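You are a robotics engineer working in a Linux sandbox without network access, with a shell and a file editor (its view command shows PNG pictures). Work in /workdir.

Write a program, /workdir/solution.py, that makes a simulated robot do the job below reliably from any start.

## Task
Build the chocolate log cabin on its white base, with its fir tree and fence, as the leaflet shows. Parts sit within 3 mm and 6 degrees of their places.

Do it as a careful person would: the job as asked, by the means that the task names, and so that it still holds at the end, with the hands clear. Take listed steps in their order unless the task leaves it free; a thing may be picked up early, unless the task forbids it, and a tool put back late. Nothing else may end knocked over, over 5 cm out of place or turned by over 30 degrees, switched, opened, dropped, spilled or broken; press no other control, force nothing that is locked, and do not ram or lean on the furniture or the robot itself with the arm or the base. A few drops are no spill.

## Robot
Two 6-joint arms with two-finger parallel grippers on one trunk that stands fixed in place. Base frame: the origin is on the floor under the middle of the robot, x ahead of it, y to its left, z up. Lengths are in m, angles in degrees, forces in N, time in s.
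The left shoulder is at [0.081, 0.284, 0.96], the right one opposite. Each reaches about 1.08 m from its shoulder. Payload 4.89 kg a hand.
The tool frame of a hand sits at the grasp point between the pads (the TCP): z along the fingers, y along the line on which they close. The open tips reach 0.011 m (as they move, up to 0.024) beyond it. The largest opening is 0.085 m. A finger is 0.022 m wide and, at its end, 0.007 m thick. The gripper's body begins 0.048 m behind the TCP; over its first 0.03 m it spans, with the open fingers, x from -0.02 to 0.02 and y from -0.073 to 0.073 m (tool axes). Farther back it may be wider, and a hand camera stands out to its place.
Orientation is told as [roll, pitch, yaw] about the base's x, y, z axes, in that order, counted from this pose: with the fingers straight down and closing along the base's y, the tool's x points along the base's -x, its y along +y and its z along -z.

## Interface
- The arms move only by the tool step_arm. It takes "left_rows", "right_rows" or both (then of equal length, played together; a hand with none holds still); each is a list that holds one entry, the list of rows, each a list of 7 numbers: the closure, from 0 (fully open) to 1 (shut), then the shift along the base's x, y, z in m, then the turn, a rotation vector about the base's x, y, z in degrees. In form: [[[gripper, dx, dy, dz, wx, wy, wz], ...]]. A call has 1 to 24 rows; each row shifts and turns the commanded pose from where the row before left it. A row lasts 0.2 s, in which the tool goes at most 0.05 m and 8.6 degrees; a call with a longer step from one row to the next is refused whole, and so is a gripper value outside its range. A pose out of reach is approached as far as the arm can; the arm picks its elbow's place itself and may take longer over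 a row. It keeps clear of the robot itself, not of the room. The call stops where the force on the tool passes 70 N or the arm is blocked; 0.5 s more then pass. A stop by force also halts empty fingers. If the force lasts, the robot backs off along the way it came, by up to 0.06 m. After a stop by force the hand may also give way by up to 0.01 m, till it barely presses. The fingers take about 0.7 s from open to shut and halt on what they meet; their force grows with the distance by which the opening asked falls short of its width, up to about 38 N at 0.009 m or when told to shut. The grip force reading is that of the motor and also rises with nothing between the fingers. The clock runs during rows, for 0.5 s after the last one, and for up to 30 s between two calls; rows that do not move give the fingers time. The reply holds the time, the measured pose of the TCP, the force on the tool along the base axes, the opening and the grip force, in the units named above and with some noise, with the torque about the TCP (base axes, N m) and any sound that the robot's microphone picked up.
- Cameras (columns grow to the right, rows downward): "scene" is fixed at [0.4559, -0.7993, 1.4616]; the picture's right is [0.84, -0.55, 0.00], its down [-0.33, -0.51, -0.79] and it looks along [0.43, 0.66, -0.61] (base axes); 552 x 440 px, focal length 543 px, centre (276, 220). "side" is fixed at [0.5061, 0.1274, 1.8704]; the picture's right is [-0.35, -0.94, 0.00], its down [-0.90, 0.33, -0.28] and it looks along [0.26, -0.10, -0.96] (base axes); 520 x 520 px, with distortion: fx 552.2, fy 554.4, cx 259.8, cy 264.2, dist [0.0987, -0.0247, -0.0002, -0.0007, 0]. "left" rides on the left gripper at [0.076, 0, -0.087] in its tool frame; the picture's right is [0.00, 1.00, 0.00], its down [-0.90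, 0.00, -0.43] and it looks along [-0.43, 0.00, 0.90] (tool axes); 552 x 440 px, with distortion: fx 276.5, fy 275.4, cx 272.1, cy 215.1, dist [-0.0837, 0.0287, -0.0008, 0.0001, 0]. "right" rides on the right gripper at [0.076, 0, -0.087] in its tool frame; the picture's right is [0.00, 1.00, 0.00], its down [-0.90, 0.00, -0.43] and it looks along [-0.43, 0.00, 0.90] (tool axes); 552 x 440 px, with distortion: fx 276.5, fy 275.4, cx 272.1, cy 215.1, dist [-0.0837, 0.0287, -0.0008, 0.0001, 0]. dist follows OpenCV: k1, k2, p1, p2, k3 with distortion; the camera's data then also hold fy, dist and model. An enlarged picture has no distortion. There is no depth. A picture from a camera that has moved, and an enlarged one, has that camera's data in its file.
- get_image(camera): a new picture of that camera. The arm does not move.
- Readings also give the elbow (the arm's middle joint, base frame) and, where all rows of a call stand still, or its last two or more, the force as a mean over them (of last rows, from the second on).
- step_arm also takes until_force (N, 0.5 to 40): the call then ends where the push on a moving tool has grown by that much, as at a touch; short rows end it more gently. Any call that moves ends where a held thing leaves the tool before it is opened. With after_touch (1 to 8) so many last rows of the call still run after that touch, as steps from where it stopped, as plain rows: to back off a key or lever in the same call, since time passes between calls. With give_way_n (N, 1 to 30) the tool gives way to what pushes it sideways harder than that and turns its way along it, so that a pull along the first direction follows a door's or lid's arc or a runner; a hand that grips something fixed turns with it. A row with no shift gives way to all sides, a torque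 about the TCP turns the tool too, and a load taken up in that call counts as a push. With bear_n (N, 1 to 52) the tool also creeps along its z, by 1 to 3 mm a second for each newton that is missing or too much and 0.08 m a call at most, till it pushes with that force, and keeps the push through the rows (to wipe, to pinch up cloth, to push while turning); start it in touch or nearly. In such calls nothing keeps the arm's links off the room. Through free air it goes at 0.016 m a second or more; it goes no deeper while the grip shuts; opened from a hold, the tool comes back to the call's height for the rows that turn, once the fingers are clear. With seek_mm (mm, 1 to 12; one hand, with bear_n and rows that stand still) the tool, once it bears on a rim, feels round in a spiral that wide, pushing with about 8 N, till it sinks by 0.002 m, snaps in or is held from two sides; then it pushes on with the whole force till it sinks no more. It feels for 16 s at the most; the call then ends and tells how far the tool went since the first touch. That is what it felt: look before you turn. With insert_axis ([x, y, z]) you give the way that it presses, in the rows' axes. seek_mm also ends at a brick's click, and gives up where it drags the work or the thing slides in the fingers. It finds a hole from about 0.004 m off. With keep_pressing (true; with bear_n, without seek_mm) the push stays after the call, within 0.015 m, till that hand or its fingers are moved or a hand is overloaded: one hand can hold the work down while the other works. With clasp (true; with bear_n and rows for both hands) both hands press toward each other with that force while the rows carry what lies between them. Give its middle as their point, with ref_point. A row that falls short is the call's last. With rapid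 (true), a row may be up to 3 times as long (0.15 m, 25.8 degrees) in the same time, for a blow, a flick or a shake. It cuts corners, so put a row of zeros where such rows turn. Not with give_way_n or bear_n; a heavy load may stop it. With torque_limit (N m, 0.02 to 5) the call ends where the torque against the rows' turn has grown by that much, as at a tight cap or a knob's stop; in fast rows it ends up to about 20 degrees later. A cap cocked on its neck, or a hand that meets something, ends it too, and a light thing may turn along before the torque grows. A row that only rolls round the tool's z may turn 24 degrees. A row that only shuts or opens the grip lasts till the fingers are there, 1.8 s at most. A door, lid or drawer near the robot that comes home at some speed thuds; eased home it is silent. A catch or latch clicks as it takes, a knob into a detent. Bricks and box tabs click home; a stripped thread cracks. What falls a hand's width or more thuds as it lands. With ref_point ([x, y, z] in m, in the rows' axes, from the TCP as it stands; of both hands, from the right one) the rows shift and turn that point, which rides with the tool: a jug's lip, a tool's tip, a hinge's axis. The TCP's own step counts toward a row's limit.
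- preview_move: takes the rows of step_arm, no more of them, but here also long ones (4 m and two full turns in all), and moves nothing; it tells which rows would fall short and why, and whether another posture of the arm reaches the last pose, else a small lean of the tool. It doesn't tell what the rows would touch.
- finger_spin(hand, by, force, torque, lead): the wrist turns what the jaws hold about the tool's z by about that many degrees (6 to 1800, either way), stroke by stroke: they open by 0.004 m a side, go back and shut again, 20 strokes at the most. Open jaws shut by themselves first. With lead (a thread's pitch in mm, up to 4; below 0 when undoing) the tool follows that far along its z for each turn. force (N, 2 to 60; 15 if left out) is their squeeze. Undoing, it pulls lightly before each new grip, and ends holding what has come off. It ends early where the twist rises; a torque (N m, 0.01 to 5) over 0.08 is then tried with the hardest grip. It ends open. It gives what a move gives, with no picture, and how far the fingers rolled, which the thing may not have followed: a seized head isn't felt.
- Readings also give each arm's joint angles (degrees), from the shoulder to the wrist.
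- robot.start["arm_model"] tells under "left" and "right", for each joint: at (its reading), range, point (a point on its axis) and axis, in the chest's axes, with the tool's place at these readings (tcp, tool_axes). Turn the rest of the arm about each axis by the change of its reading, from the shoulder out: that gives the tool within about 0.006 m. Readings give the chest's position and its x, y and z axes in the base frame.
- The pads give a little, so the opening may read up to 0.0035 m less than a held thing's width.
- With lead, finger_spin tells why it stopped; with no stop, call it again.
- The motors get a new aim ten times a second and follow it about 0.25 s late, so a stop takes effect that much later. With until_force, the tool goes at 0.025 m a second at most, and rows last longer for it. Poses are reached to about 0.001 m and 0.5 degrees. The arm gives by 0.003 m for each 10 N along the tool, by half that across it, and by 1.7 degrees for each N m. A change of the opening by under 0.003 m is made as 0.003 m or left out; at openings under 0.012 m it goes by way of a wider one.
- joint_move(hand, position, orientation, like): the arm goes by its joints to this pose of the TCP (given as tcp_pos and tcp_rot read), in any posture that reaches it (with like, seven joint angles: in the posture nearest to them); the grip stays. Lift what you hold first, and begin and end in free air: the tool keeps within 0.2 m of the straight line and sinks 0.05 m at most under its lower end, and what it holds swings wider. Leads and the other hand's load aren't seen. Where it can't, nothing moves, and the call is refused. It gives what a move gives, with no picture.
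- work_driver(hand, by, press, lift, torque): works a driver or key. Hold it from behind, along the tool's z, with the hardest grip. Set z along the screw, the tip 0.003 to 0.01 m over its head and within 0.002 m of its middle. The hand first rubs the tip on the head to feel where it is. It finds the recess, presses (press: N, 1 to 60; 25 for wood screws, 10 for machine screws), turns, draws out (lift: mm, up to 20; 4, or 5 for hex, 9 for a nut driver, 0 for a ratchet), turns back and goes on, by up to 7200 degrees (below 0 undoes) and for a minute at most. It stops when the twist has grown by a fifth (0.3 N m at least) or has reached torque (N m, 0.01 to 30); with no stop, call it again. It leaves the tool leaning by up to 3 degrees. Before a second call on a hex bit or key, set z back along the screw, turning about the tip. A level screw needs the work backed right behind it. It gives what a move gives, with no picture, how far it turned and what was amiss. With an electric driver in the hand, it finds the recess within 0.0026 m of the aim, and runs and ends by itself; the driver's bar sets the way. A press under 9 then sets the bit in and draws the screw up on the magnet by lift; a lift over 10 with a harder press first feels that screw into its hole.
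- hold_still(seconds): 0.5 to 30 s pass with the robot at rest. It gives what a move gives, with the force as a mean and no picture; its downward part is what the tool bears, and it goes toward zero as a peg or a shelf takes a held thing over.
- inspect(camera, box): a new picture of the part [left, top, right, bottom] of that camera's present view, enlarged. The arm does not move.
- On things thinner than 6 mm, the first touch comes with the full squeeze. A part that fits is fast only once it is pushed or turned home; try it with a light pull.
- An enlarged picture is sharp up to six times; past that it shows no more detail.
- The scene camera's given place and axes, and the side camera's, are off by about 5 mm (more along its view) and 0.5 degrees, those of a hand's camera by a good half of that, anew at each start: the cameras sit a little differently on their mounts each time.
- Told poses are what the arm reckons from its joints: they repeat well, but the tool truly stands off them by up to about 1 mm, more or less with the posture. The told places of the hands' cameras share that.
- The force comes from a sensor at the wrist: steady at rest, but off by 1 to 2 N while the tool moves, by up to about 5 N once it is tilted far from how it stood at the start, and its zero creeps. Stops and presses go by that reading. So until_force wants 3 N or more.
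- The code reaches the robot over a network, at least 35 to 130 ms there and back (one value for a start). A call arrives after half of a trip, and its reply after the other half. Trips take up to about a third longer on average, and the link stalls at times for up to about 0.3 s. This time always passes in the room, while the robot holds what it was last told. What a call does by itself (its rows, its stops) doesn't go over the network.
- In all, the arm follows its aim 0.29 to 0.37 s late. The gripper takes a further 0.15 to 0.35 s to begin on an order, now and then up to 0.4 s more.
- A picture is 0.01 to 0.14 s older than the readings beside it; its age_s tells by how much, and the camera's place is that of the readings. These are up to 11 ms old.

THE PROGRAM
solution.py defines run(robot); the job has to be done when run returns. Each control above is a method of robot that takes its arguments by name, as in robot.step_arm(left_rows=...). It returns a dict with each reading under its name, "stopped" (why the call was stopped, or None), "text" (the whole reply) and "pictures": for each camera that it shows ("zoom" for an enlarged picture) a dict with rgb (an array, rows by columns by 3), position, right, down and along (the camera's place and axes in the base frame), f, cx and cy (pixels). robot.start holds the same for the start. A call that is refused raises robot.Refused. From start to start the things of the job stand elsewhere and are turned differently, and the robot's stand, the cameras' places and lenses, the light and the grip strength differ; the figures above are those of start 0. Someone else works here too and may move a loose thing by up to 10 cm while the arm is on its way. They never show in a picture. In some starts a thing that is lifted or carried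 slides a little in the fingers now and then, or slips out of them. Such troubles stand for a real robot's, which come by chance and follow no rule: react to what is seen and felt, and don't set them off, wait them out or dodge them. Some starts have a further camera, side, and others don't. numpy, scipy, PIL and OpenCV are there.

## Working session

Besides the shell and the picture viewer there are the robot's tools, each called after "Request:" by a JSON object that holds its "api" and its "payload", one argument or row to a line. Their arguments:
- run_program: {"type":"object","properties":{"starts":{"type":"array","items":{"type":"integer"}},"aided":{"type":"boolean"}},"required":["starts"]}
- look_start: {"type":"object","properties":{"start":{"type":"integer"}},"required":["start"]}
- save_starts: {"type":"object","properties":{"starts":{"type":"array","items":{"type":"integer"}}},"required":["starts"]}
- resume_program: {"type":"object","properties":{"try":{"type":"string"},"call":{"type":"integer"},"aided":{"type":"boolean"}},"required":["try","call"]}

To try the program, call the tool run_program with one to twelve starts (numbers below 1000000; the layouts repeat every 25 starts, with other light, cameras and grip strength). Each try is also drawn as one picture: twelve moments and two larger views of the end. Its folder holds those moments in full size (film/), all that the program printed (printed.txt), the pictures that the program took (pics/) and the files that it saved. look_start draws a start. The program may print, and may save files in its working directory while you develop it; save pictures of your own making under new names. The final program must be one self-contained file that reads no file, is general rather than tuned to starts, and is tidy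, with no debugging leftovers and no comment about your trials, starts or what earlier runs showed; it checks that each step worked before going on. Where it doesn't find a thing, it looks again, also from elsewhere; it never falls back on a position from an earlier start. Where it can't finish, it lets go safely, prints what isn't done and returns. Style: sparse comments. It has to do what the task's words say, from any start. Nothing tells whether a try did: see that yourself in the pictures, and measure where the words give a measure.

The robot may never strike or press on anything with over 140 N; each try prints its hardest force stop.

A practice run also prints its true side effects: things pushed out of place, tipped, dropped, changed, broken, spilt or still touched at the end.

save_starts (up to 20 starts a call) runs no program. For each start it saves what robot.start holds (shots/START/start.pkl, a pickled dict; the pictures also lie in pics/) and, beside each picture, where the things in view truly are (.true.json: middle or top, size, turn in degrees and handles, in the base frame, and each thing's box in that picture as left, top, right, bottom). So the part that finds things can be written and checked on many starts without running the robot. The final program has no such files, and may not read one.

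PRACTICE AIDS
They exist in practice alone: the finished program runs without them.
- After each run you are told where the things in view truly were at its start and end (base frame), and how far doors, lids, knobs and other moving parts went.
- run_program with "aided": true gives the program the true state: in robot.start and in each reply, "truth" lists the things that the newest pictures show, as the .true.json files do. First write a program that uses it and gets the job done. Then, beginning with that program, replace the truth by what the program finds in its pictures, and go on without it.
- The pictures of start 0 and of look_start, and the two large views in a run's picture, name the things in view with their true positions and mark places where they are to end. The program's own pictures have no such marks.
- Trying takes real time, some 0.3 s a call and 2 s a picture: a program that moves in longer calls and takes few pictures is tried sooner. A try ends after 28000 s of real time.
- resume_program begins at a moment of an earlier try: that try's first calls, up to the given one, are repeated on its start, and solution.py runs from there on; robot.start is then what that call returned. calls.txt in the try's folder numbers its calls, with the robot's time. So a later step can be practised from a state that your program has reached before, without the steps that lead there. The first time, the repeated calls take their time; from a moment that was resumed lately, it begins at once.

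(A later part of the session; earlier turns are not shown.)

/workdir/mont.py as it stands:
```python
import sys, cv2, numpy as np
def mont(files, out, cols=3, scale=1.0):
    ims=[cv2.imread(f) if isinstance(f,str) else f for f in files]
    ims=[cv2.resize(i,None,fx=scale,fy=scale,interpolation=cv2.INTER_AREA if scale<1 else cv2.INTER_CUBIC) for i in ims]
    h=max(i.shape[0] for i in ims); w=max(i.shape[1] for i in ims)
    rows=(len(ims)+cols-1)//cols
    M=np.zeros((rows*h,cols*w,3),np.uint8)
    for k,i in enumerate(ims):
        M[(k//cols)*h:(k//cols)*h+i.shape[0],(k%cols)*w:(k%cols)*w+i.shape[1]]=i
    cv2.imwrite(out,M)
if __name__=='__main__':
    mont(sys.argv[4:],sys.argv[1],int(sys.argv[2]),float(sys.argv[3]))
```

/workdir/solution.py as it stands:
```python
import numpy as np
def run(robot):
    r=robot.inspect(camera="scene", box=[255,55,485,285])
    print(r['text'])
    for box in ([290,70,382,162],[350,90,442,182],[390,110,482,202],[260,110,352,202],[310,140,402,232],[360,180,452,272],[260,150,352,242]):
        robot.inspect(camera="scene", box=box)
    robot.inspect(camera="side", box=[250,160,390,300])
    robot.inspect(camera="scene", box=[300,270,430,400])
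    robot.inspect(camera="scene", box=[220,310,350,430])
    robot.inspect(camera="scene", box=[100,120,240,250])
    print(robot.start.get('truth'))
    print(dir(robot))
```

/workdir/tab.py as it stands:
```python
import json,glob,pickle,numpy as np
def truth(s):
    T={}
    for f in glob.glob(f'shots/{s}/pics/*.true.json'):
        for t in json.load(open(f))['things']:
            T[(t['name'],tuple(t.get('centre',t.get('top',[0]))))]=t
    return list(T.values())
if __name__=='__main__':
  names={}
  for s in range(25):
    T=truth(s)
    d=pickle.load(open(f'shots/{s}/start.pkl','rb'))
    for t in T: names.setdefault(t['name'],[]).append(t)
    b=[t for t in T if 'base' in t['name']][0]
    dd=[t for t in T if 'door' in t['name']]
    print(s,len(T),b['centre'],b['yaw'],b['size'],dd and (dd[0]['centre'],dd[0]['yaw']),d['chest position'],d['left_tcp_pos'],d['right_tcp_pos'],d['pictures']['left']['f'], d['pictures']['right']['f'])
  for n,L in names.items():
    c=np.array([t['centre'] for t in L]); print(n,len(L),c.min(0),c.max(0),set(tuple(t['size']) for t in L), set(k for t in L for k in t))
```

View /workdir/runs/003_start0/film.png

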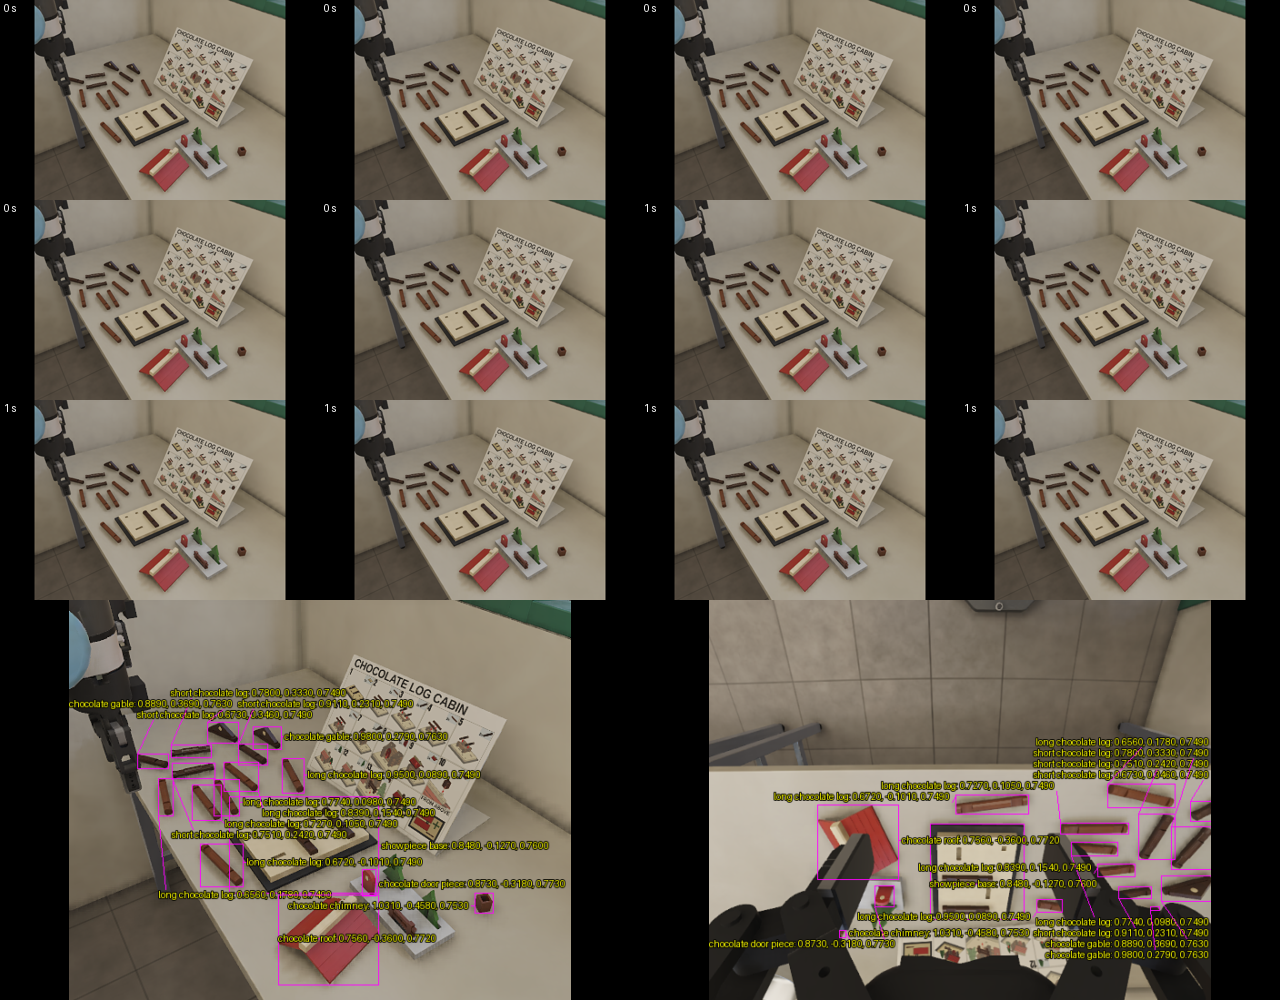

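```bash
cd /workdir; python3 mont.py tmp/m.png 4 1 runs/003_start0/pics/0{01,02,03,04,05,06,07,08,09,10,11,12}_zoom.png
```

```text
(no output)
```

View /workdir/tmp/m.png

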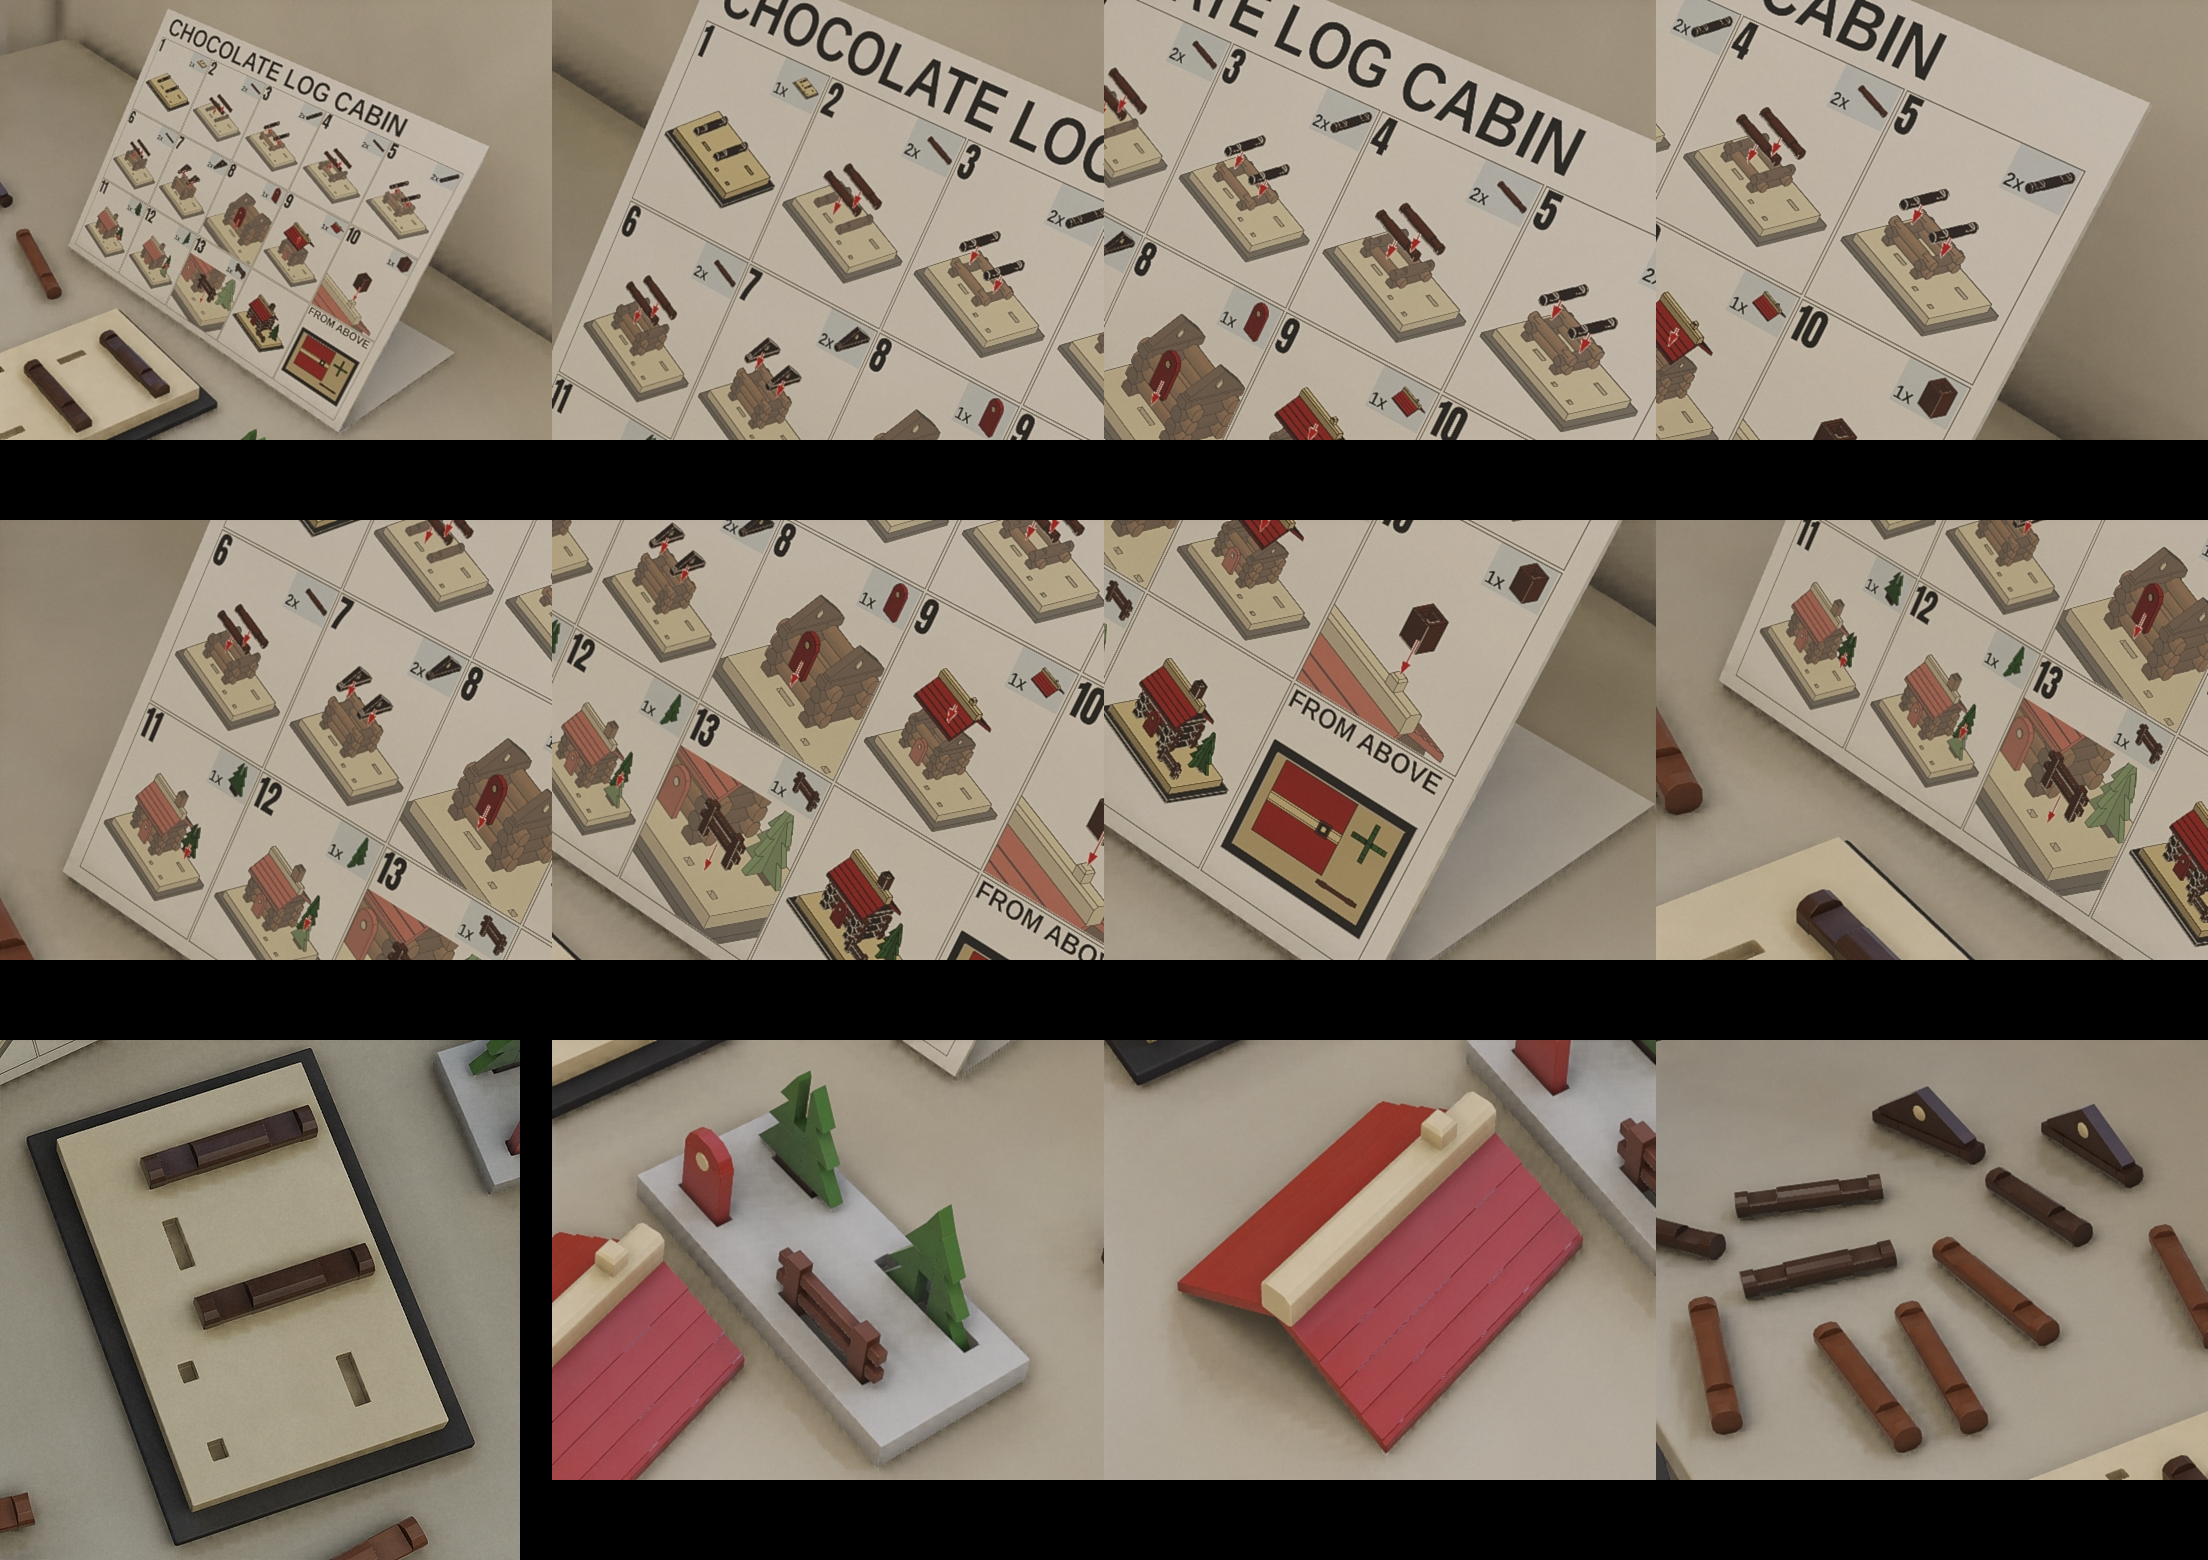

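```bash
cd /workdir; cat > t1.py <<'E'
from tab import *
SL=np.array([0.06,0.42]); SR=np.array([0.06,-0.42])
for s in range(25):
    T=truth(s); out=[]
    for t in T:
        c=np.array(t['centre'][:2]); dl=np.linalg.norm(c-SL); dr=np.linalg.norm(c-SR)
        n=t['name'].replace('chocolate ','')
        if 'base' in n: out.insert(0,f'base L{dl:.2f} R{dr:.2f} yaw {t["yaw"]}')
        elif min(dl,dr)>0.9: 
            S=SL if dl<dr else SR
            rel=(t['yaw']-np.degrees(np.arctan2(*(c-S)[::-1]))+90)%180-90
            out.append(f'{n} {c} {min(dl,dr):.3f} rel{rel:.0f}')
    print(s,'; '.join(out))
d=pickle.load(open('shots/0/start.pkl','rb'))
for h in ('left','right'):
    m=d['arm_model'][h]; P=np.array(m['point']); print(np.linalg.norm(np.diff(P,axis=0),axis=1))
E
python3 t1.py
```

```text
0 base L0.96 R0.84 yaw 179.0; long log [0.95  0.089] 0.950 rel-84; gable [0.98  0.279] 0.931 rel-72; chimney [ 1.031 -0.458] 0.972 rel70
1 base L0.93 R0.86 yaw -8.0; long log [0.934 0.145] 0.916 rel-66; gable [0.977 0.445] 0.917 rel-75; gable [1.013 0.318] 0.958 rel-49
2 base L0.88 R0.85 yaw -86.0; short log [1.085 0.36 ] 1.027 rel52; long log [ 0.947 -0.034] 0.967 rel61; long log [0.967 0.183] 0.937 rel89; gable [0.966 0.519] 0.911 rel-46
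3 base L0.91 R0.86 yaw -103.0; long log [1.003 0.04 ] 1.017 rel-59; gable [0.983 0.368] 0.924 rel-9; chimney [ 1.036 -0.268] 0.988 rel34
4 base L0.94 R0.80 yaw -90.0; long log [0.965 0.206] 0.930 rel55; long log [0.968 0.038] 0.985 rel-59; gable [1.082 0.223] 1.041 rel-21
5 base L0.89 R0.86 yaw -95.0; long log [1.031 0.28 ] 0.981 rel31; gable [0.986 0.098] 0.980 rel-71
6 base L0.91 R0.84 yaw -88.0; long log [0.974 0.106] 0.966 rel88; long log [1.069 0.229] 1.027 rel9
7 base L0.89 R0.72 yaw -93.0; long log [1.06  0.309] 1.006 rel-13; short log [ 0.957 -0.146] 0.938 rel39; long log [1.049 0.124] 1.032 rel8
8 base L0.96 R0.87 yaw -95.0; short log [0.977 0.139] 0.959 rel51; gable [1.029 0.324] 0.974 rel86
9 base L0.89 R0.89 yaw 135.0; short log [1.028 0.458] 0.969 rel51; long log [1.04  0.225] 0.999 rel9; gable [1.052 0.347] 0.995 rel6
10 base L0.88 R0.82 yaw -87.0; long log [ 0.95  -0.121] 0.939 rel82; long log [0.972 0.08 ] 0.973 rel-39; gable [1.046 0.333] 0.990 rel-83; gable [0.97  0.225] 0.931 rel20
11 base L0.89 R0.77 yaw 82.0; long log [ 0.947 -0.049] 0.961 rel81; long log [0.968 0.098] 0.963 rel-20; gable [0.973 0.391] 0.913 rel64; gable [0.974 0.272] 0.926 rel38; chimney [ 0.967 -0.408] 0.907 rel15
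12 base L0.83 R0.76 yaw -93.0; long log [0.919 0.004] 0.954 rel-9; long log [1.009 0.211] 0.972 rel-6; gable [1.062 0.314] 1.008 rel70
13 base L0.91 R0.77 yaw 87.0; long log [1.029 0.116] 1.016 rel8; long log [ 0.957 -0.155] 0.935 rel-68; gable [0.98  0.344] 0.923 rel24; chimney [ 0.996 -0.345] 0.939 rel16
14 base L0.85 R0.81 yaw -99.0; long log [1.073 0.247] 1.028 rel2; long log [0.98  0.112] 0.970 rel-72; gable [1.07  0.341] 1.013 rel-67
15 base L0.94 R0.83 yaw 23.0; short log [0.988 0.108] 0.979 rel86; short log [1.012 0.247] 0.968 rel-75; short log [1.026 0.396] 0.966 rel-9; long log [0.928 0.103] 0.924 rel-75
16 base L0.85 R0.86 yaw -97.0; long log [0.993 0.039] 1.008 rel75; gable [0.986 0.271] 0.938 rel-12; gable [0.97  0.437] 0.910 rel2
17 base L0.94 R0.77 yaw -22.0; long log [ 0.921 -0.007] 0.955 rel-30; long log [1.017 0.169] 0.989 rel68; gable [1.035 0.291] 0.983 rel41
18 base L0.95 R0.86 yaw -90.0; long log [0.993 0.142] 0.974 rel3; long log [1.091 0.25 ] 1.045 rel80; gable [0.966 0.296] 0.914 rel59; gable [0.994 0.027] 1.013 rel-84
19 base L0.87 R0.82 yaw -174.0; long log [0.992 0.284] 0.942 rel31; gable [1.016 0.395] 0.956 rel-82
20 base L0.86 R0.92 yaw -84.0; long log [1.016 0.301] 0.963 rel-62; gable [1.012 0.548] 0.961 rel18
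21 base L0.93 R0.80 yaw -95.0; short log [1.013 0.241] 0.970 rel76; long log [ 0.964 -0.195] 0.932 rel-77; long log [0.909 0.093] 0.910 rel-39; gable [0.979 0.067] 0.984 rel-69
22 base L0.89 R0.78 yaw -180.0; long log [0.92  0.116] 0.912 rel-69; long log [1.036 0.133] 1.017 rel-79; long log [ 0.947 -0.047] 0.962 rel59; gable [0.979 0.336] 0.923 rel9
23 base L0.95 R0.85 yaw 36.0; long log [0.953 0.091] 0.952 rel3; long log [0.955 0.254] 0.910 rel20; gable [0.953 0.167] 0.928 rel-8; gable [1.088 0.232] 1.045 rel-72; chimney [ 1.    -0.356] 0.942 rel85
24 base L0.81 R0.81 yaw -84.0; long log [0.981 0.123] 0.968 rel-56; long log [0.904 0.002] 0.942 rel-58; gable [1.043 0.4  ] 0.983 rel17; chimney [ 0.987 -0.169] 0.960 rel-9
[0.13803079 0.         0.44477874 0.39194246 0.12701405 0.14143274]
[0.13800279 0.         0.44468854 0.39201742 0.12708867 0.14140035]
```

```bash
cd /workdir; mkdir -p dev; cat > dev/mini.py <<'E'
import time, pickle
import numpy as np
from scipy.spatial.transform import Rotation as Rot
R0=np.diag([-1.,1,-1])
def Rz(d): return Rot.from_euler('z',d,degrees=True).as_matrix()
def Ry(d): return Rot.from_euler('y',d,degrees=True).as_matrix()
def Rx(d): return Rot.from_euler('x',d,degrees=True).as_matrix()
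class Mini:
    def __init__(s,robot):
        s.r=robot; s.last=robot.start; s.g={'left':0.,'right':0.}; s.log=[]
    def pose(s,h):
        return np.array(s.last[h+'_tcp_pos']), Rot.from_euler('xyz',s.last[h+'_tcp_rot'],degrees=True).as_matrix()@R0
    def move(s,h,p,R=None,g=None,v=0.04,**kw):
        p0,Ra=s.pose(h)
        if R is None: R=Ra
        if g is not None: s.g[h]=g
        w=Rot.from_matrix(R@Ra.T).as_rotvec(degrees=True); d=np.array(p)-p0
        n=int(max(np.ceil(np.linalg.norm(d)/v),np.ceil(np.linalg.norm(w)/8),1))
        rows=[[s.g[h],*map(float,d/n),*map(float,w/n)]]*n
        while rows:
            t=time.time()
            s.last=s.r.step_arm(**{h+'_rows':[rows[:24]]},**kw); rows=rows[24:]
            if s.last['stopped']: break
        p1,R1=s.pose(h)
        print(h,'move',np.round(p,4),'err',np.round((p1-p)*1000,1),np.round(Rot.from_matrix(R1@R.T).as_rotvec(degrees=True),2),s.last['stopped'],'F',s.last[h+'_ft_force'],'w',s.last[h+'_gripper_width'],s.last[h+'_grasp_force'],'q',s.last[h+'_joint angles'],'t',s.last['clock'],round(time.time()-t,1),list(s.last.get('pictures',{})))
    def grip(s,h,g):
        s.g[h]=g; s.last=s.r.step_arm(**{h+'_rows':[[[g,0,0,0,0,0,0]]*3]})
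        print('grip',g,s.last[h+'_gripper_width'],s.last[h+'_grasp_force'],s.last[h+'_ft_force'],s.last[h+'_tcp_pos'])
    def pic(s,c,tag=''):
        r=s.r.get_image(camera=c); P=r['pictures'][c]; s.keep(P,c,tag); return P
    def keep(s,P,c,tag):
        s.log.append(dict(P,cam=c,tag=tag,left=s.pose('left'),right_pose=s.pose('right')))
    def zoom(s,c,X,rad,tag=''):
        if c in('left','right'):
            p,R=s.pose(c); pos=p+R@[.076,0,-.087]; A=np.array([[0,1,0],[-.9025,0,-.4308],[-.4308,0,.9025]])@R.T; f,cx,cy,W,H=276.5,272,215,552,440
        else:
            P=s.r.start['pictures'][c]; pos=P['position'];A=np.array([P['right'],P['down'],P['along']]);f,cx,cy=P['f'],P['cx'],P['cy'];H,W=P['rgb'].shape[:2]
        q=A@(np.array(X)-pos); u=cx+f*q[0]/q[2]; v=cy+f*q[1]/q[2]; r=f*rad/q[2]; a=r*W/H
        box=[int(max(0,u-a)),int(max(0,v-r)),int(min(W,u+a)),int(min(H,v+r))]
        t=time.time()
        rr=s.r.inspect(camera=c,box=box); P=rr['pictures']['zoom']; s.keep(P,c,tag)
        print('zoom',tag,box,P['rgb'].shape,{k:v for k,v in P.items() if k in('f','cx','cy','fy')},round(time.time()-t,1)); return P
    def view(s,h,X,yaw,dist,pitch=0,off=8):
        R=Rz(yaw)@Ry(pitch)@R0
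        d=Ry(-(25.5-off))@[0,0,1]
        p=np.array(X)-R@(np.array([.076,0,-.087])+dist*d)
        s.move(h,p,R)
    def save(s,name='log.pkl'): pickle.dump(s.log,open(name,'wb'))
E
cat dev/mini.py - > solution.py <<'E'
def run(robot):
    m=Mini(robot)
    T={t['name']:t for t in robot.start['truth']}
    B=np.array(T['showpiece base']['centre'])
    m.move('left',[.6,.4,1.05])
    print(m.last['text']); print(m.last.keys())
    r=robot.get_image(camera='right'); print(r['text'], r.keys())
    for yaw in (0,60,130,60,-50,-120):
        m.view('right',B,yaw,.28)
        m.zoom('right',B,.14,'base')
    m.view('right',B,0,.25,pitch=20)
    m.pic('right','base')
    for dx in(-.04,.04):
        for dy in (-.07,0,.07):
            m.zoom('right',B+[dx,dy,0],.042,'basez')
    for g in (.1,.3,.5,.6,.7,.8,.9,1,.9,.8,.5,0): m.grip('right',g)
    D=np.array(T['chocolate door piece']['centre'])+[.02,-.05,0]
    for yaw,pitch in ((0,20),(0,-25),(70,-10),(150,0),(70,0),(-70,-10)):
        m.view('right',D,yaw,.28,pitch=pitch)
        m.zoom('right',D,.09,'rack')
    D=np.array(T['chocolate roof']['centre']); y=T['chocolate roof']['yaw']; y=(y+45)%90-45
    for yaw,pitch in ((y,20),(y,-35),(y-90,-35)):
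        m.view('right',D,yaw,.3,pitch=pitch)
        m.zoom('right',D,.08,'roof')
    D=np.array(T['chocolate chimney']['centre'])
    for yaw,pitch in ((0,20),(0,-30)):
        m.view('right',D,yaw,.25,pitch=pitch)
        m.zoom('right',D,.034,'chim')
    m.save()
E
```

```text
(no output)
```

Request:
{"api": "run_program", "payload": {
  "starts": [7],
  "aided": true
}}

```text
start 7: the program ran to its end; ended at 74 s after 56 calls; force stops 0; side effects: none; picture: runs/004_start7/film.png
truly, at the start (base frame, m): showpiece base middle [0.735, -0.163, 0.76], turned -93.0 degrees; long chocolate log middle [0.731, 0.095, 0.749], turned 73.0 degrees; long chocolate log middle [0.654, 0.173, 0.749], turned 105.0 degrees; short chocolate log middle [0.841, 0.272, 0.749], turned 90.0 degrees; short chocolate log middle [0.736, 0.292, 0.749], turned -91.0 degrees; long chocolate log middle [0.877, -0.095, 0.749], turned 86.0 degrees; long chocolate log middle [1.06, 0.309, 0.749], turned 161.0 degrees; short chocolate log middle [0.788, 0.174, 0.749], turned -88.0 degrees; short chocolate log middle [0.957, -0.146, 0.749], turned 56.0 degrees; long chocolate log middle [1.049, 0.124, 0.749], turned -9.0 degrees; long chocolate log middle [0.884, 0.109, 0.749], turned 27.0 degrees; chocolate gable middle [0.908, 0.263, 0.763], turned 66.0 degrees; chocolate gable middle [0.66, 0.329, 0.763], turned -107.0 degrees; chocolate roof middle [0.736, -0.464, 0.772], turned 25.0 degrees; chocolate chimney middle [0.743, -0.613, 0.753], turned -84.0 degrees; chocolate door piece middle [0.891, -0.279, 0.773], turned -97.0 degrees
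truly, at the end (base frame, m): showpiece base middle [0.735, -0.163, 0.76], turned -93.0 degrees; long chocolate log middle [0.731, 0.095, 0.749], turned 73.0 degrees; long chocolate log middle [0.654, 0.173, 0.749], turned 105.0 degrees; short chocolate log middle [0.841, 0.272, 0.749], turned 90.0 degrees; short chocolate log middle [0.736, 0.292, 0.749], turned -91.0 degrees; long chocolate log middle [0.877, -0.095, 0.749], turned 86.0 degrees; long chocolate log middle [1.06, 0.309, 0.749], turned 161.0 degrees; short chocolate log middle [0.788, 0.174, 0.749], turned -88.0 degrees; short chocolate log middle [0.957, -0.146, 0.749], turned 56.0 degrees; long chocolate log middle [1.049, 0.124, 0.749], turned -9.0 degrees; long chocolate log middle [0.884, 0.109, 0.749], turned 27.0 degrees; chocolate gable middle [0.908, 0.263, 0.763], turned 66.0 degrees; chocolate gable middle [0.66, 0.329, 0.763], turned -107.0 degrees; chocolate roof middle [0.736, -0.464, 0.772], turned 25.0 degrees; chocolate chimney middle [0.743, -0.613, 0.753], turned -84.0 degrees; chocolate door piece middle [0.891, -0.279, 0.773], turned -97.0 degrees
 0.0, 88.3, 146.7, 88.5, -3.1] t 47.1 1.3 []
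zoom rack [158, 84, 384, 264] (443, 552, 3) {'f': 655.6, 'cx': 278.7, 'cy': 322.8} 0.5
right move [ 0.8975 -0.366   0.9489] err [-0.8 -0.5 -0.8] [0.03 0.09 0.22] None F [-0.4, 0.1, -0.1] w 0.0851 0.0 q [-8.4, 49.6, 0.0, 48.1, 99.6, 80.2, -78.4] t 49.7 1.7 []
zoom rack [158, 87, 383, 266] (443, 552, 3) {'f': 659.1, 'cx': 280.0, 'cy': 317.1} 0.6
right move [ 0.9181 -0.3331  0.953 ] err [-0.2 -0.8 -0.6] [ 0.07 -0.27 -0.2 ] None F [-0.2, -0.8, -0.3] w 0.0851 0.0 q [-3.2, 57.5, 0.0, 31.7, 89.5, 90.0, -153.0] t 52.7 2.1 []
zoom rack [159, 87, 384, 266] (443, 552, 3) {'f': 659.1, 'cx': 277.5, 'cy': 317.0} 0.7
right move [ 0.9082 -0.3367  0.953 ] err [-0.1 -0.1  0.3] [-0.13 -0.06 -0.1 ] None F [-0.5, -0.1, -0.7] w 0.0851 0.0 q [-3.4, 55.3, 0.0, 35.8, 91.1, 90.1, -73.3] t 55.8 2.1 []
zoom rack [159, 86, 384, 266] (443, 552, 3) {'f': 659.1, 'cx': 277.5, 'cy': 318.3} 0.5
right move [ 0.8975 -0.292   0.9489] err [-0.3  0.3  1.2] [-0.15 -0.16  0.22] None F [-0.1, -1.1, -1.3] w 0.0851 0.1 q [2.4, 52.7, 0.0, 42.4, 98.3, 99.7, 71.9] t 60.2 3.0 []
zoom rack [159, 85, 383, 264] (443, 552, 3) {'f': 661.8, 'cx': 278.6, 'cy': 322.5} 0.7
right move [ 0.7856 -0.4409  0.964 ] err [-0.1 -0.4  0.7] [ 0.09  0.04 -0.13] None F [0.7, -0.5, -0.7] w 0.0851 0.1 q [-8.7, 45.6, 0.0, 49.8, 78.4, 100.8, -32.0] t 63.6 2.1 []
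zoom roof [178, 102, 365, 250] (443, 552, 3) {'f': 798.5, 'cx': 277.8, 'cy': 337.7} 0.6
right move [ 0.6219 -0.5172  0.927 ] err [-0.3  0.5  0. ] [-0.27 -0.01 -0.17] None F [-1.2, 2.0, -0.1] w 0.0851 0.0 q [-36.3, 10.5, 0.0, 126.0, 155.3, 60.1, -56.1] t 65.8 1.3 []
zoom roof [179, 102, 365, 250] (443, 552, 3) {'f': 802.9, 'cx': 276.3, 'cy': 338.3} 0.6
right move [ 0.6828 -0.3499  0.927 ] err [-0.2 -0.6 -0.1] [-0.08 -0.31  0.07] None F [-1.6, -1.0, -0.6] w 0.0851 0.0 q [6.2, 24.6, 0.0, 104.0, 141.6, 122.9, 67.3] t 69.0 2.1 []
zoom roof [178, 100, 365, 249] (443, 552, 3) {'f': 798.5, 'cx': 277.8, 'cy': 342.2} 0.5
right move [ 0.7956 -0.613   0.895 ] err [0.  0.  0.2] [-0.09  0.1  -0.07] None F [0.6, -0.8, -0.5] w 0.0851 0.0 q [-22.4, 54.7, 0.0, 42.8, 78.9, 97.6, -21.1] t 72.1 1.9 []
zoom chim [224, 138, 319, 214] (443, 552, 3) {'f': 1592.5, 'cx': 279.4, 'cy': 449.4} 0.7
right move [ 0.668  -0.613   0.8846] err [ 0.7 -0.2  0. ] [ 0.   0.1 -0.1] None F [-1.9, 0.6, -0.5] w 0.0851 0.0 q [-36.4, 22.7, 0.0, 117.1, 164.6, 72.8, -32.5] t 74.3 1.4 []
zoom chim [224, 137, 320, 213] (443, 552, 3) {'f': 1575.9, 'cx': 276.4, 'cy': 452.7} 0.5
```

```bash
cd /workdir; ls runs/004_start7; head -n 70 runs/004_start7/printed.txt | cut -c1-260; python3 mont.py tmp/m.png 3 1 $(ls runs/004_start7/pics/*zoom.png | head -12)
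```

```text
calls.txt
film
film.png
log.pkl
pics
printed.txt
solution.py
left move [0.6  0.4  1.05] err [ 0.5 -0.5  0.2] [-0.2 -0.1 -0. ] None F [0.0, -0.1, -0.2] w 0.0851 0.1 q [-12.2, 5.7, 0.0, 97.7, 103.4, 89.8, -12.2] t 1.4 1.0 []
clock: 1.4
left_tcp_pos: [0.6005, 0.3995, 1.0502]
left_tcp_rot: [-0.2, -0.1, 0.1]
left_ft_force: [0.0, -0.1, -0.2]
left_ft_torque: [0.01, 0.01, 0.01]
left_gripper_width: 0.0851
left_grasp_force: 0.1
left_joint angles: [-12.2, 5.7, 0.0, 97.7, 103.4, 89.8, -12.2]
left_elbow: [0.1027, 0.422, 1.383]
right_tcp_pos: [0.5224, -0.294, 0.9965]
right_tcp_rot: [0.0, -0.1, 0.1]
right_ft_force: [-0.1, 0.2, -0.4]
right_ft_torque: [-0.02, -0.02, 0.01]
right_gripper_width: 0.0851
right_grasp_force: 0.0
right_joint angles: [-1.0, -0.5, 0.0, 112.4, 112.0, 90.0, -1.0]
right_elbow: [0.0569, -0.413, 1.385]
left joints allow a turn about the tool's z of: [160.0, -180.0]
chest position: [0.0002, 0.0001, 0.9602]
chest axes: [[1.0, 0.0001, 0.0], [-0.0001, 1.0, -0.0001], [0.0, 0.0001, 1.0]]
dict_keys(['stopped', 'text', 'clock', 'left_tcp_pos', 'left_tcp_rot', 'left_ft_force', 'left_ft_torque', 'left_gripper_width', 'left_grasp_force', 'left_joint angles', 'left_elbow', 'right_tcp_pos', 'right_tcp_rot', 'right_ft_force', 'right_ft_torque', 'right
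taken dict_keys(['stopped', 'text', 'taken', 'truth', 'pictures'])
right move [ 0.7268 -0.163   0.94  ] err [-0.3  0.1 -0.3] [-0.1  0.1  0.1] None F [-0.3, -0.2, -1.0] w 0.0851 0.0 q [10.3, 33.3, 0.0, 76.6, 109.8, 90.1, 10.2] t 3.6 1.5 []
zoom base [97, 37, 447, 316] (443, 552, 3) {'f': 413.7, 'cx': 276.1, 'cy': 283.1} 0.7
right move [ 0.7309 -0.1701  0.94  ] err [ 1.2  0.3 -0.2] [ 0.05  0.09 -0.1 ] None F [-1.1, -0.4, -0.6] w 0.0851 0.0 q [9.6, 33.6, 0.0, 76.1, 109.7, 89.9, -50.3] t 6.0 1.6 []
zoom base [97, 35, 448, 315] (443, 552, 3) {'f': 412.4, 'cx': 275.3, 'cy': 285.4} 0.7
right move [ 0.7403 -0.1693  0.94  ] err [-0.7 -0.1  0.1] [-0.06  0.08 -0.  ] None F [-0.1, -0.4, 0.6] w 0.0851 0.1 q [9.6, 34.7, 0.0, 74.3, 108.9, 90.1, -120.4] t 8.6 1.5 []
zoom base [95, 36, 446, 315] (443, 552, 3) {'f': 412.4, 'cx': 278.5, 'cy': 284.6} 0.6
right move [ 0.7309 -0.1701  0.94  ] err [ 0.3  0.3 -0.2] [ 0.14  0.04 -0.2 ] None F [-0.3, -1.0, -1.0] w 0.0851 0.1 q [9.6, 33.5, 0.0, 76.2, 109.7, 89.9, -50.2] t 11.2 1.8 []
zoom base [96, 35, 447, 315] (443, 552, 3) {'f': 412.3, 'cx': 276.9, 'cy': 285.4} 0.7
right move [ 0.7297 -0.1567  0.94  ] err [-0.7 -1.1 -0.2] [-0.08 -0.06  0.3 ] None F [0.4, -0.2, -0.1] w 0.0851 0.0 q [10.7, 33.8, 0.0, 75.7, 109.6, 90.1, 60.4] t 14.9 2.3 []
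zoom base [97, 35, 448, 315] (443, 552, 3) {'f': 412.4, 'cx': 275.3, 'cy': 285.4} 0.6
right move [ 0.7391 -0.1559  0.94  ] err [0.3 0.2 0.2] [0. 0. 0.] None F [-0.5, -0.4, -1.2] w 0.0851 0.2 q [10.7, 35.2, 0.0, 73.4, 108.5, 90.0, 130.6] t 17.5 1.8 []
zoom base [96, 36, 446, 315] (443, 552, 3) {'f': 413.7, 'cx': 277.7, 'cy': 284.8} 0.7
right move [ 0.7876 -0.163   0.902 ] err [-0.2 -1.  -0.4] [0.09 0.   0.07] None F [-0.1, -1.0, -0.3] w 0.0851 0.0 q [8.5, 56.5, 0.0, 38.2, 74.9, 87.1, 7.9] t 21.5 2.5 []
zoom basez [133, 82, 253, 177] (443, 552, 3) {'f': 1220.4, 'cx': 636.5, 'cy': 611.4} 0.6
zoom basez [213, 82, 332, 178] (443, 552, 3) {'f': 1234.1, 'cx': 274.1, 'cy': 609.1} 0.5
zoom basez [292, 82, 412, 178] (443, 552, 3) {'f': 1211.6, 'cx': -85.5, 'cy': 606.1} 0.5
zoom basez [137, 174, 253, 266] (443, 552, 3) {'f': 1281.6, 'cx': 640.3, 'cy': 197.8} 0.5
zoom basez [214, 174, 330, 266] (443, 552, 3) {'f': 1306.7, 'cx': 276.5, 'cy': 197.7} 0.5
zoom basez [291, 174, 407, 266] (443, 552, 3) {'f': 1282.6, 'cx': -87.7, 'cy': 197.7} 0.4
grip 0.1 0.0772 0.0 [-0.1, -1.1, -0.3] [0.7873, -0.164, 0.9016]
grip 0.3 0.0601 0.0 [0.1, -1.0, -0.1] [0.7873, -0.1641, 0.9016]
grip 0.5 0.0419 0.2 [-0.2, -0.9, -0.2] [0.7873, -0.1641, 0.9016]
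grip 0.6 0.034 0.0 [0.0, -0.6, -0.2] [0.7873, -0.164, 0.9016]
grip 0.7 0.0251 0.1 [0.0, -1.0, -0.3] [0.7873, -0.1641, 0.9016]
grip 0.8 0.0172 0.1 [0.0, -0.8, -0.2] [0.7873, -0.1641, 0.9016]
grip 0.9 0.0083 0.0 [-0.3, -0.8, -0.2] [0.7873, -0.164, 0.9016]
grip 1 0.0 28.5 [-0.1, -0.9, -0.3] [0.7873, -0.1641, 0.9016]
grip 0.9 0.0079 0.1 [-0.5, -0.7, -0.1] [0.7873, -0.1641, 0.9016]
grip 0.8 0.0168 0.0 [0.0, -0.9, -0.2] [0.7873, -0.1641, 0.9016]
grip 0.5 0.0429 0.0 [-0.3, -0.8, 0.0] [0.7873, -0.1641, 0.9016]
grip 0 0.0851 0.1 [0.0, -0.8, -0.2] [0.7873, -0.1641, 0.9016]
right move [ 0.9649 -0.329   0.945 ] err [-119.4  109.5  -29.4] [ 0.09  0.   -0.03] None F [-0.1, -0.5, -0.8] w 0.0851 0.1 q [4.4, 72.1, 0.0, 5.1, 57.3, 88.5, 4.1] t 44.9 1.0 []
zoom rack [34, 207, 275, 399] (443, 552, 3) {'f': 594.1, 'cx': 545.5, 'cy': 18.5} 0.7
right move [ 0.8275 -0.329   0.9327] err [0.4 0.6 0.5] [-0.  -0.2 -0.2] None F [-2.0, 0.3, -0.3] w 0.0851 0.2 q [-3.6, 33.3, 0.0, 88.3, 146.7, 88.5, -3.1] t 47.1 1.3 []
zoom rack [158, 84, 384, 264] (443, 552, 3) {'f': 655.6, 'cx': 278.7, 'cy': 322.8} 0.5
right move [ 0.8975 -0.366   0.9489] err [-0.8 -0.5 -0.8] [0.03 0.09 0.22] None F [-0.4, 0.1, -0.1] w 0.0851 0.0 q [-8.4, 49.6, 0.0, 48.1, 99.6, 80.2, -78.4] t 49.7 1.7 []
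zoom rack [158, 87, 383, 266] (443, 552, 3) {'f': 659.1, 'cx': 280.0, 'cy': 317.1} 0.6
right move [ 0.9181 -0.3331  0.953 ] err [-0.2 -0.8 -0.6] [ 0.07 -0.27 -0.2 ] None F [-0.2, -0.8, -0.3] w 0.0851 0.0 q [-3.2, 57.5, 0.0, 31.7, 89.5, 90.0, -153.0] t 52.7 2.1 []
zoom rack [159, 87, 384, 266] (443, 552, 3) {'f': 659.1, 'cx': 277.5, 'cy': 317.0} 0.7
right move [ 0.9082 -0.3367  0.953 ] err [-0.1 -0.1  0.3] [-0.13 -0.06 -0.1 ] None F [-0.5, -0.1, -0.7] w 0.0851 0.0 q [-3.4, 55.3, 0.0, 35.8, 91.1, 90.1, -73.3] t 55.8 2.1 []
zoom rack [159, 86, 384, 266] (443, 552, 3) {'f': 659.1, 'cx': 277.5, 'cy': 318.3} 0.5
right move [ 0.8975 -0.292   0.9489] err [-0.3  0.3  1.2] [-0.15 -0.16  0.22] None F [-0.1, -1.1, -1.3] w 0.0851 0.1 q [2.4, 52.7, 0.0, 42.4, 98.3, 99.7, 71.9] t 60.2 3.0 []
zoom rack [159, 85, 383, 264] (443, 552, 3) {'f': 661.8, 'cx': 278.6, 'cy': 322.5} 0.7
right move [ 0.7856 -0.4409  0.964 ] err [-0.1 -0.4  0.7] [ 0.09  0.04 -0.13] None F [0.7, -0.5, -0.7] w 0.0851 0.1 q [-8.7, 45.6, 0.0, 49.8, 78.4, 100.8, -32.0] t 63.6 2.1 []
zoom roof [178, 102, 365, 250] (443, 552, 3) {'f': 798.5, 'cx': 277.8, 'cy': 337.7} 0.6
right move [ 0.6219 -0.5172  0.927 ] err [-0.3  0.5  0. ] [-0.27 -0.01 -0.17] None F [-1.2, 2.0, -0.1] w 0.0851 0.0 q [-36.3, 10.5, 0.0, 126.0, 155.3, 60.1, -56.1] t 65.8 1.3 []
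zoom roof [179, 102, 365, 250] (443, 552, 3) {'f': 802.9, 'cx': 276.3, 'cy': 338.3} 0.6
```

View /workdir/tmp/m.png

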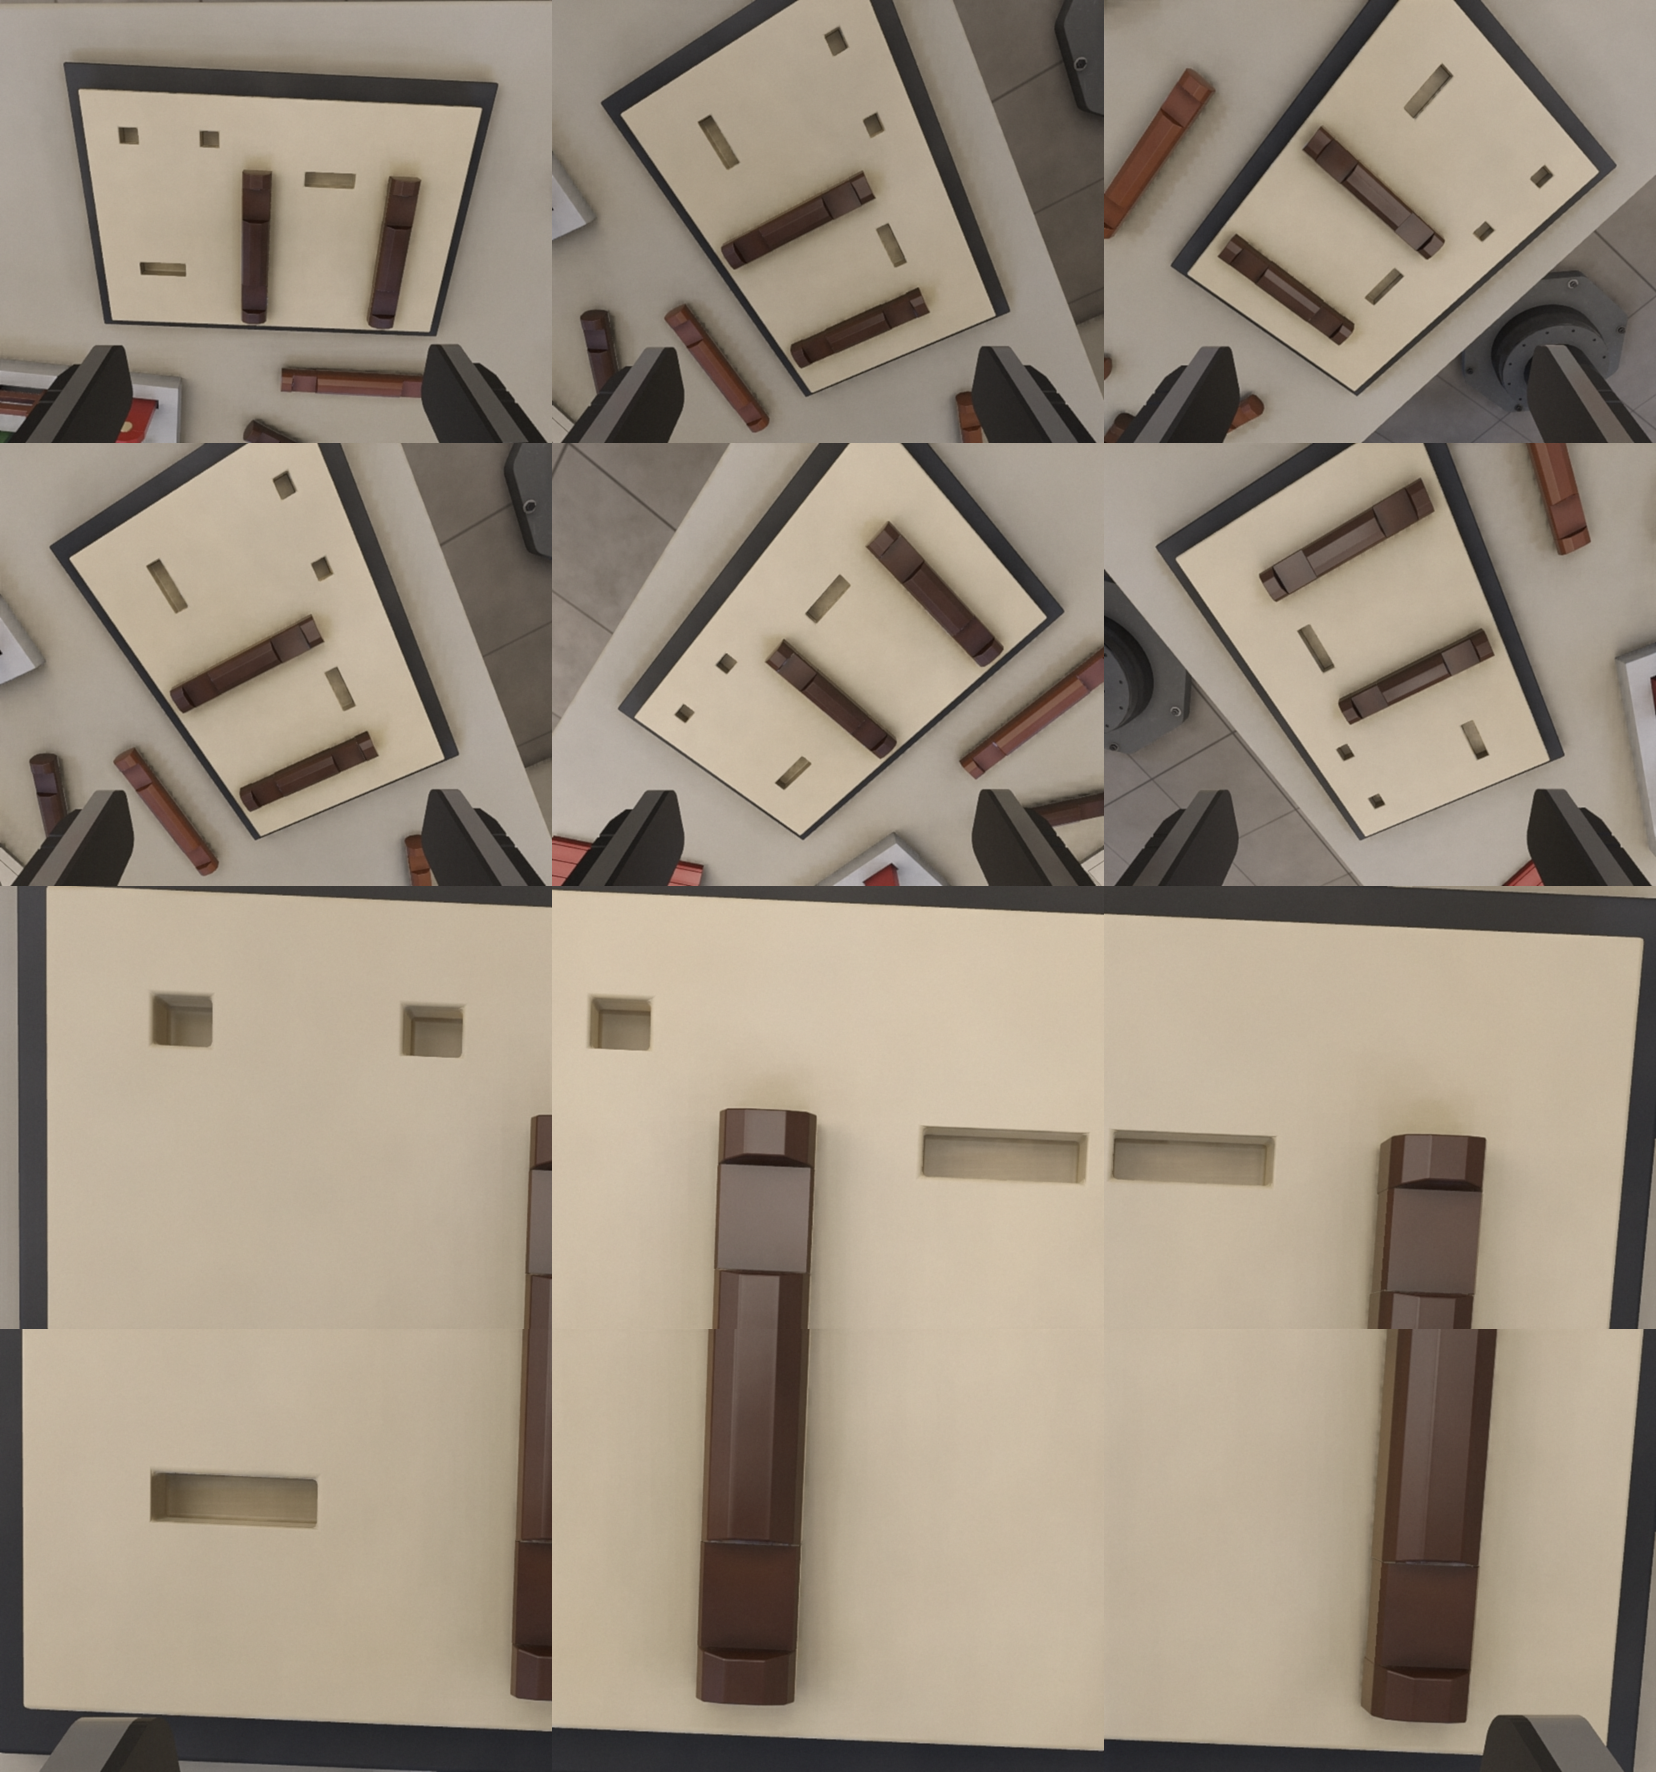

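```bash
cd /workdir; python3 mont.py tmp/m.png 4 0.9 $(ls runs/004_start7/pics/*zoom.png | tail -10)
```

```text
(no output)
```

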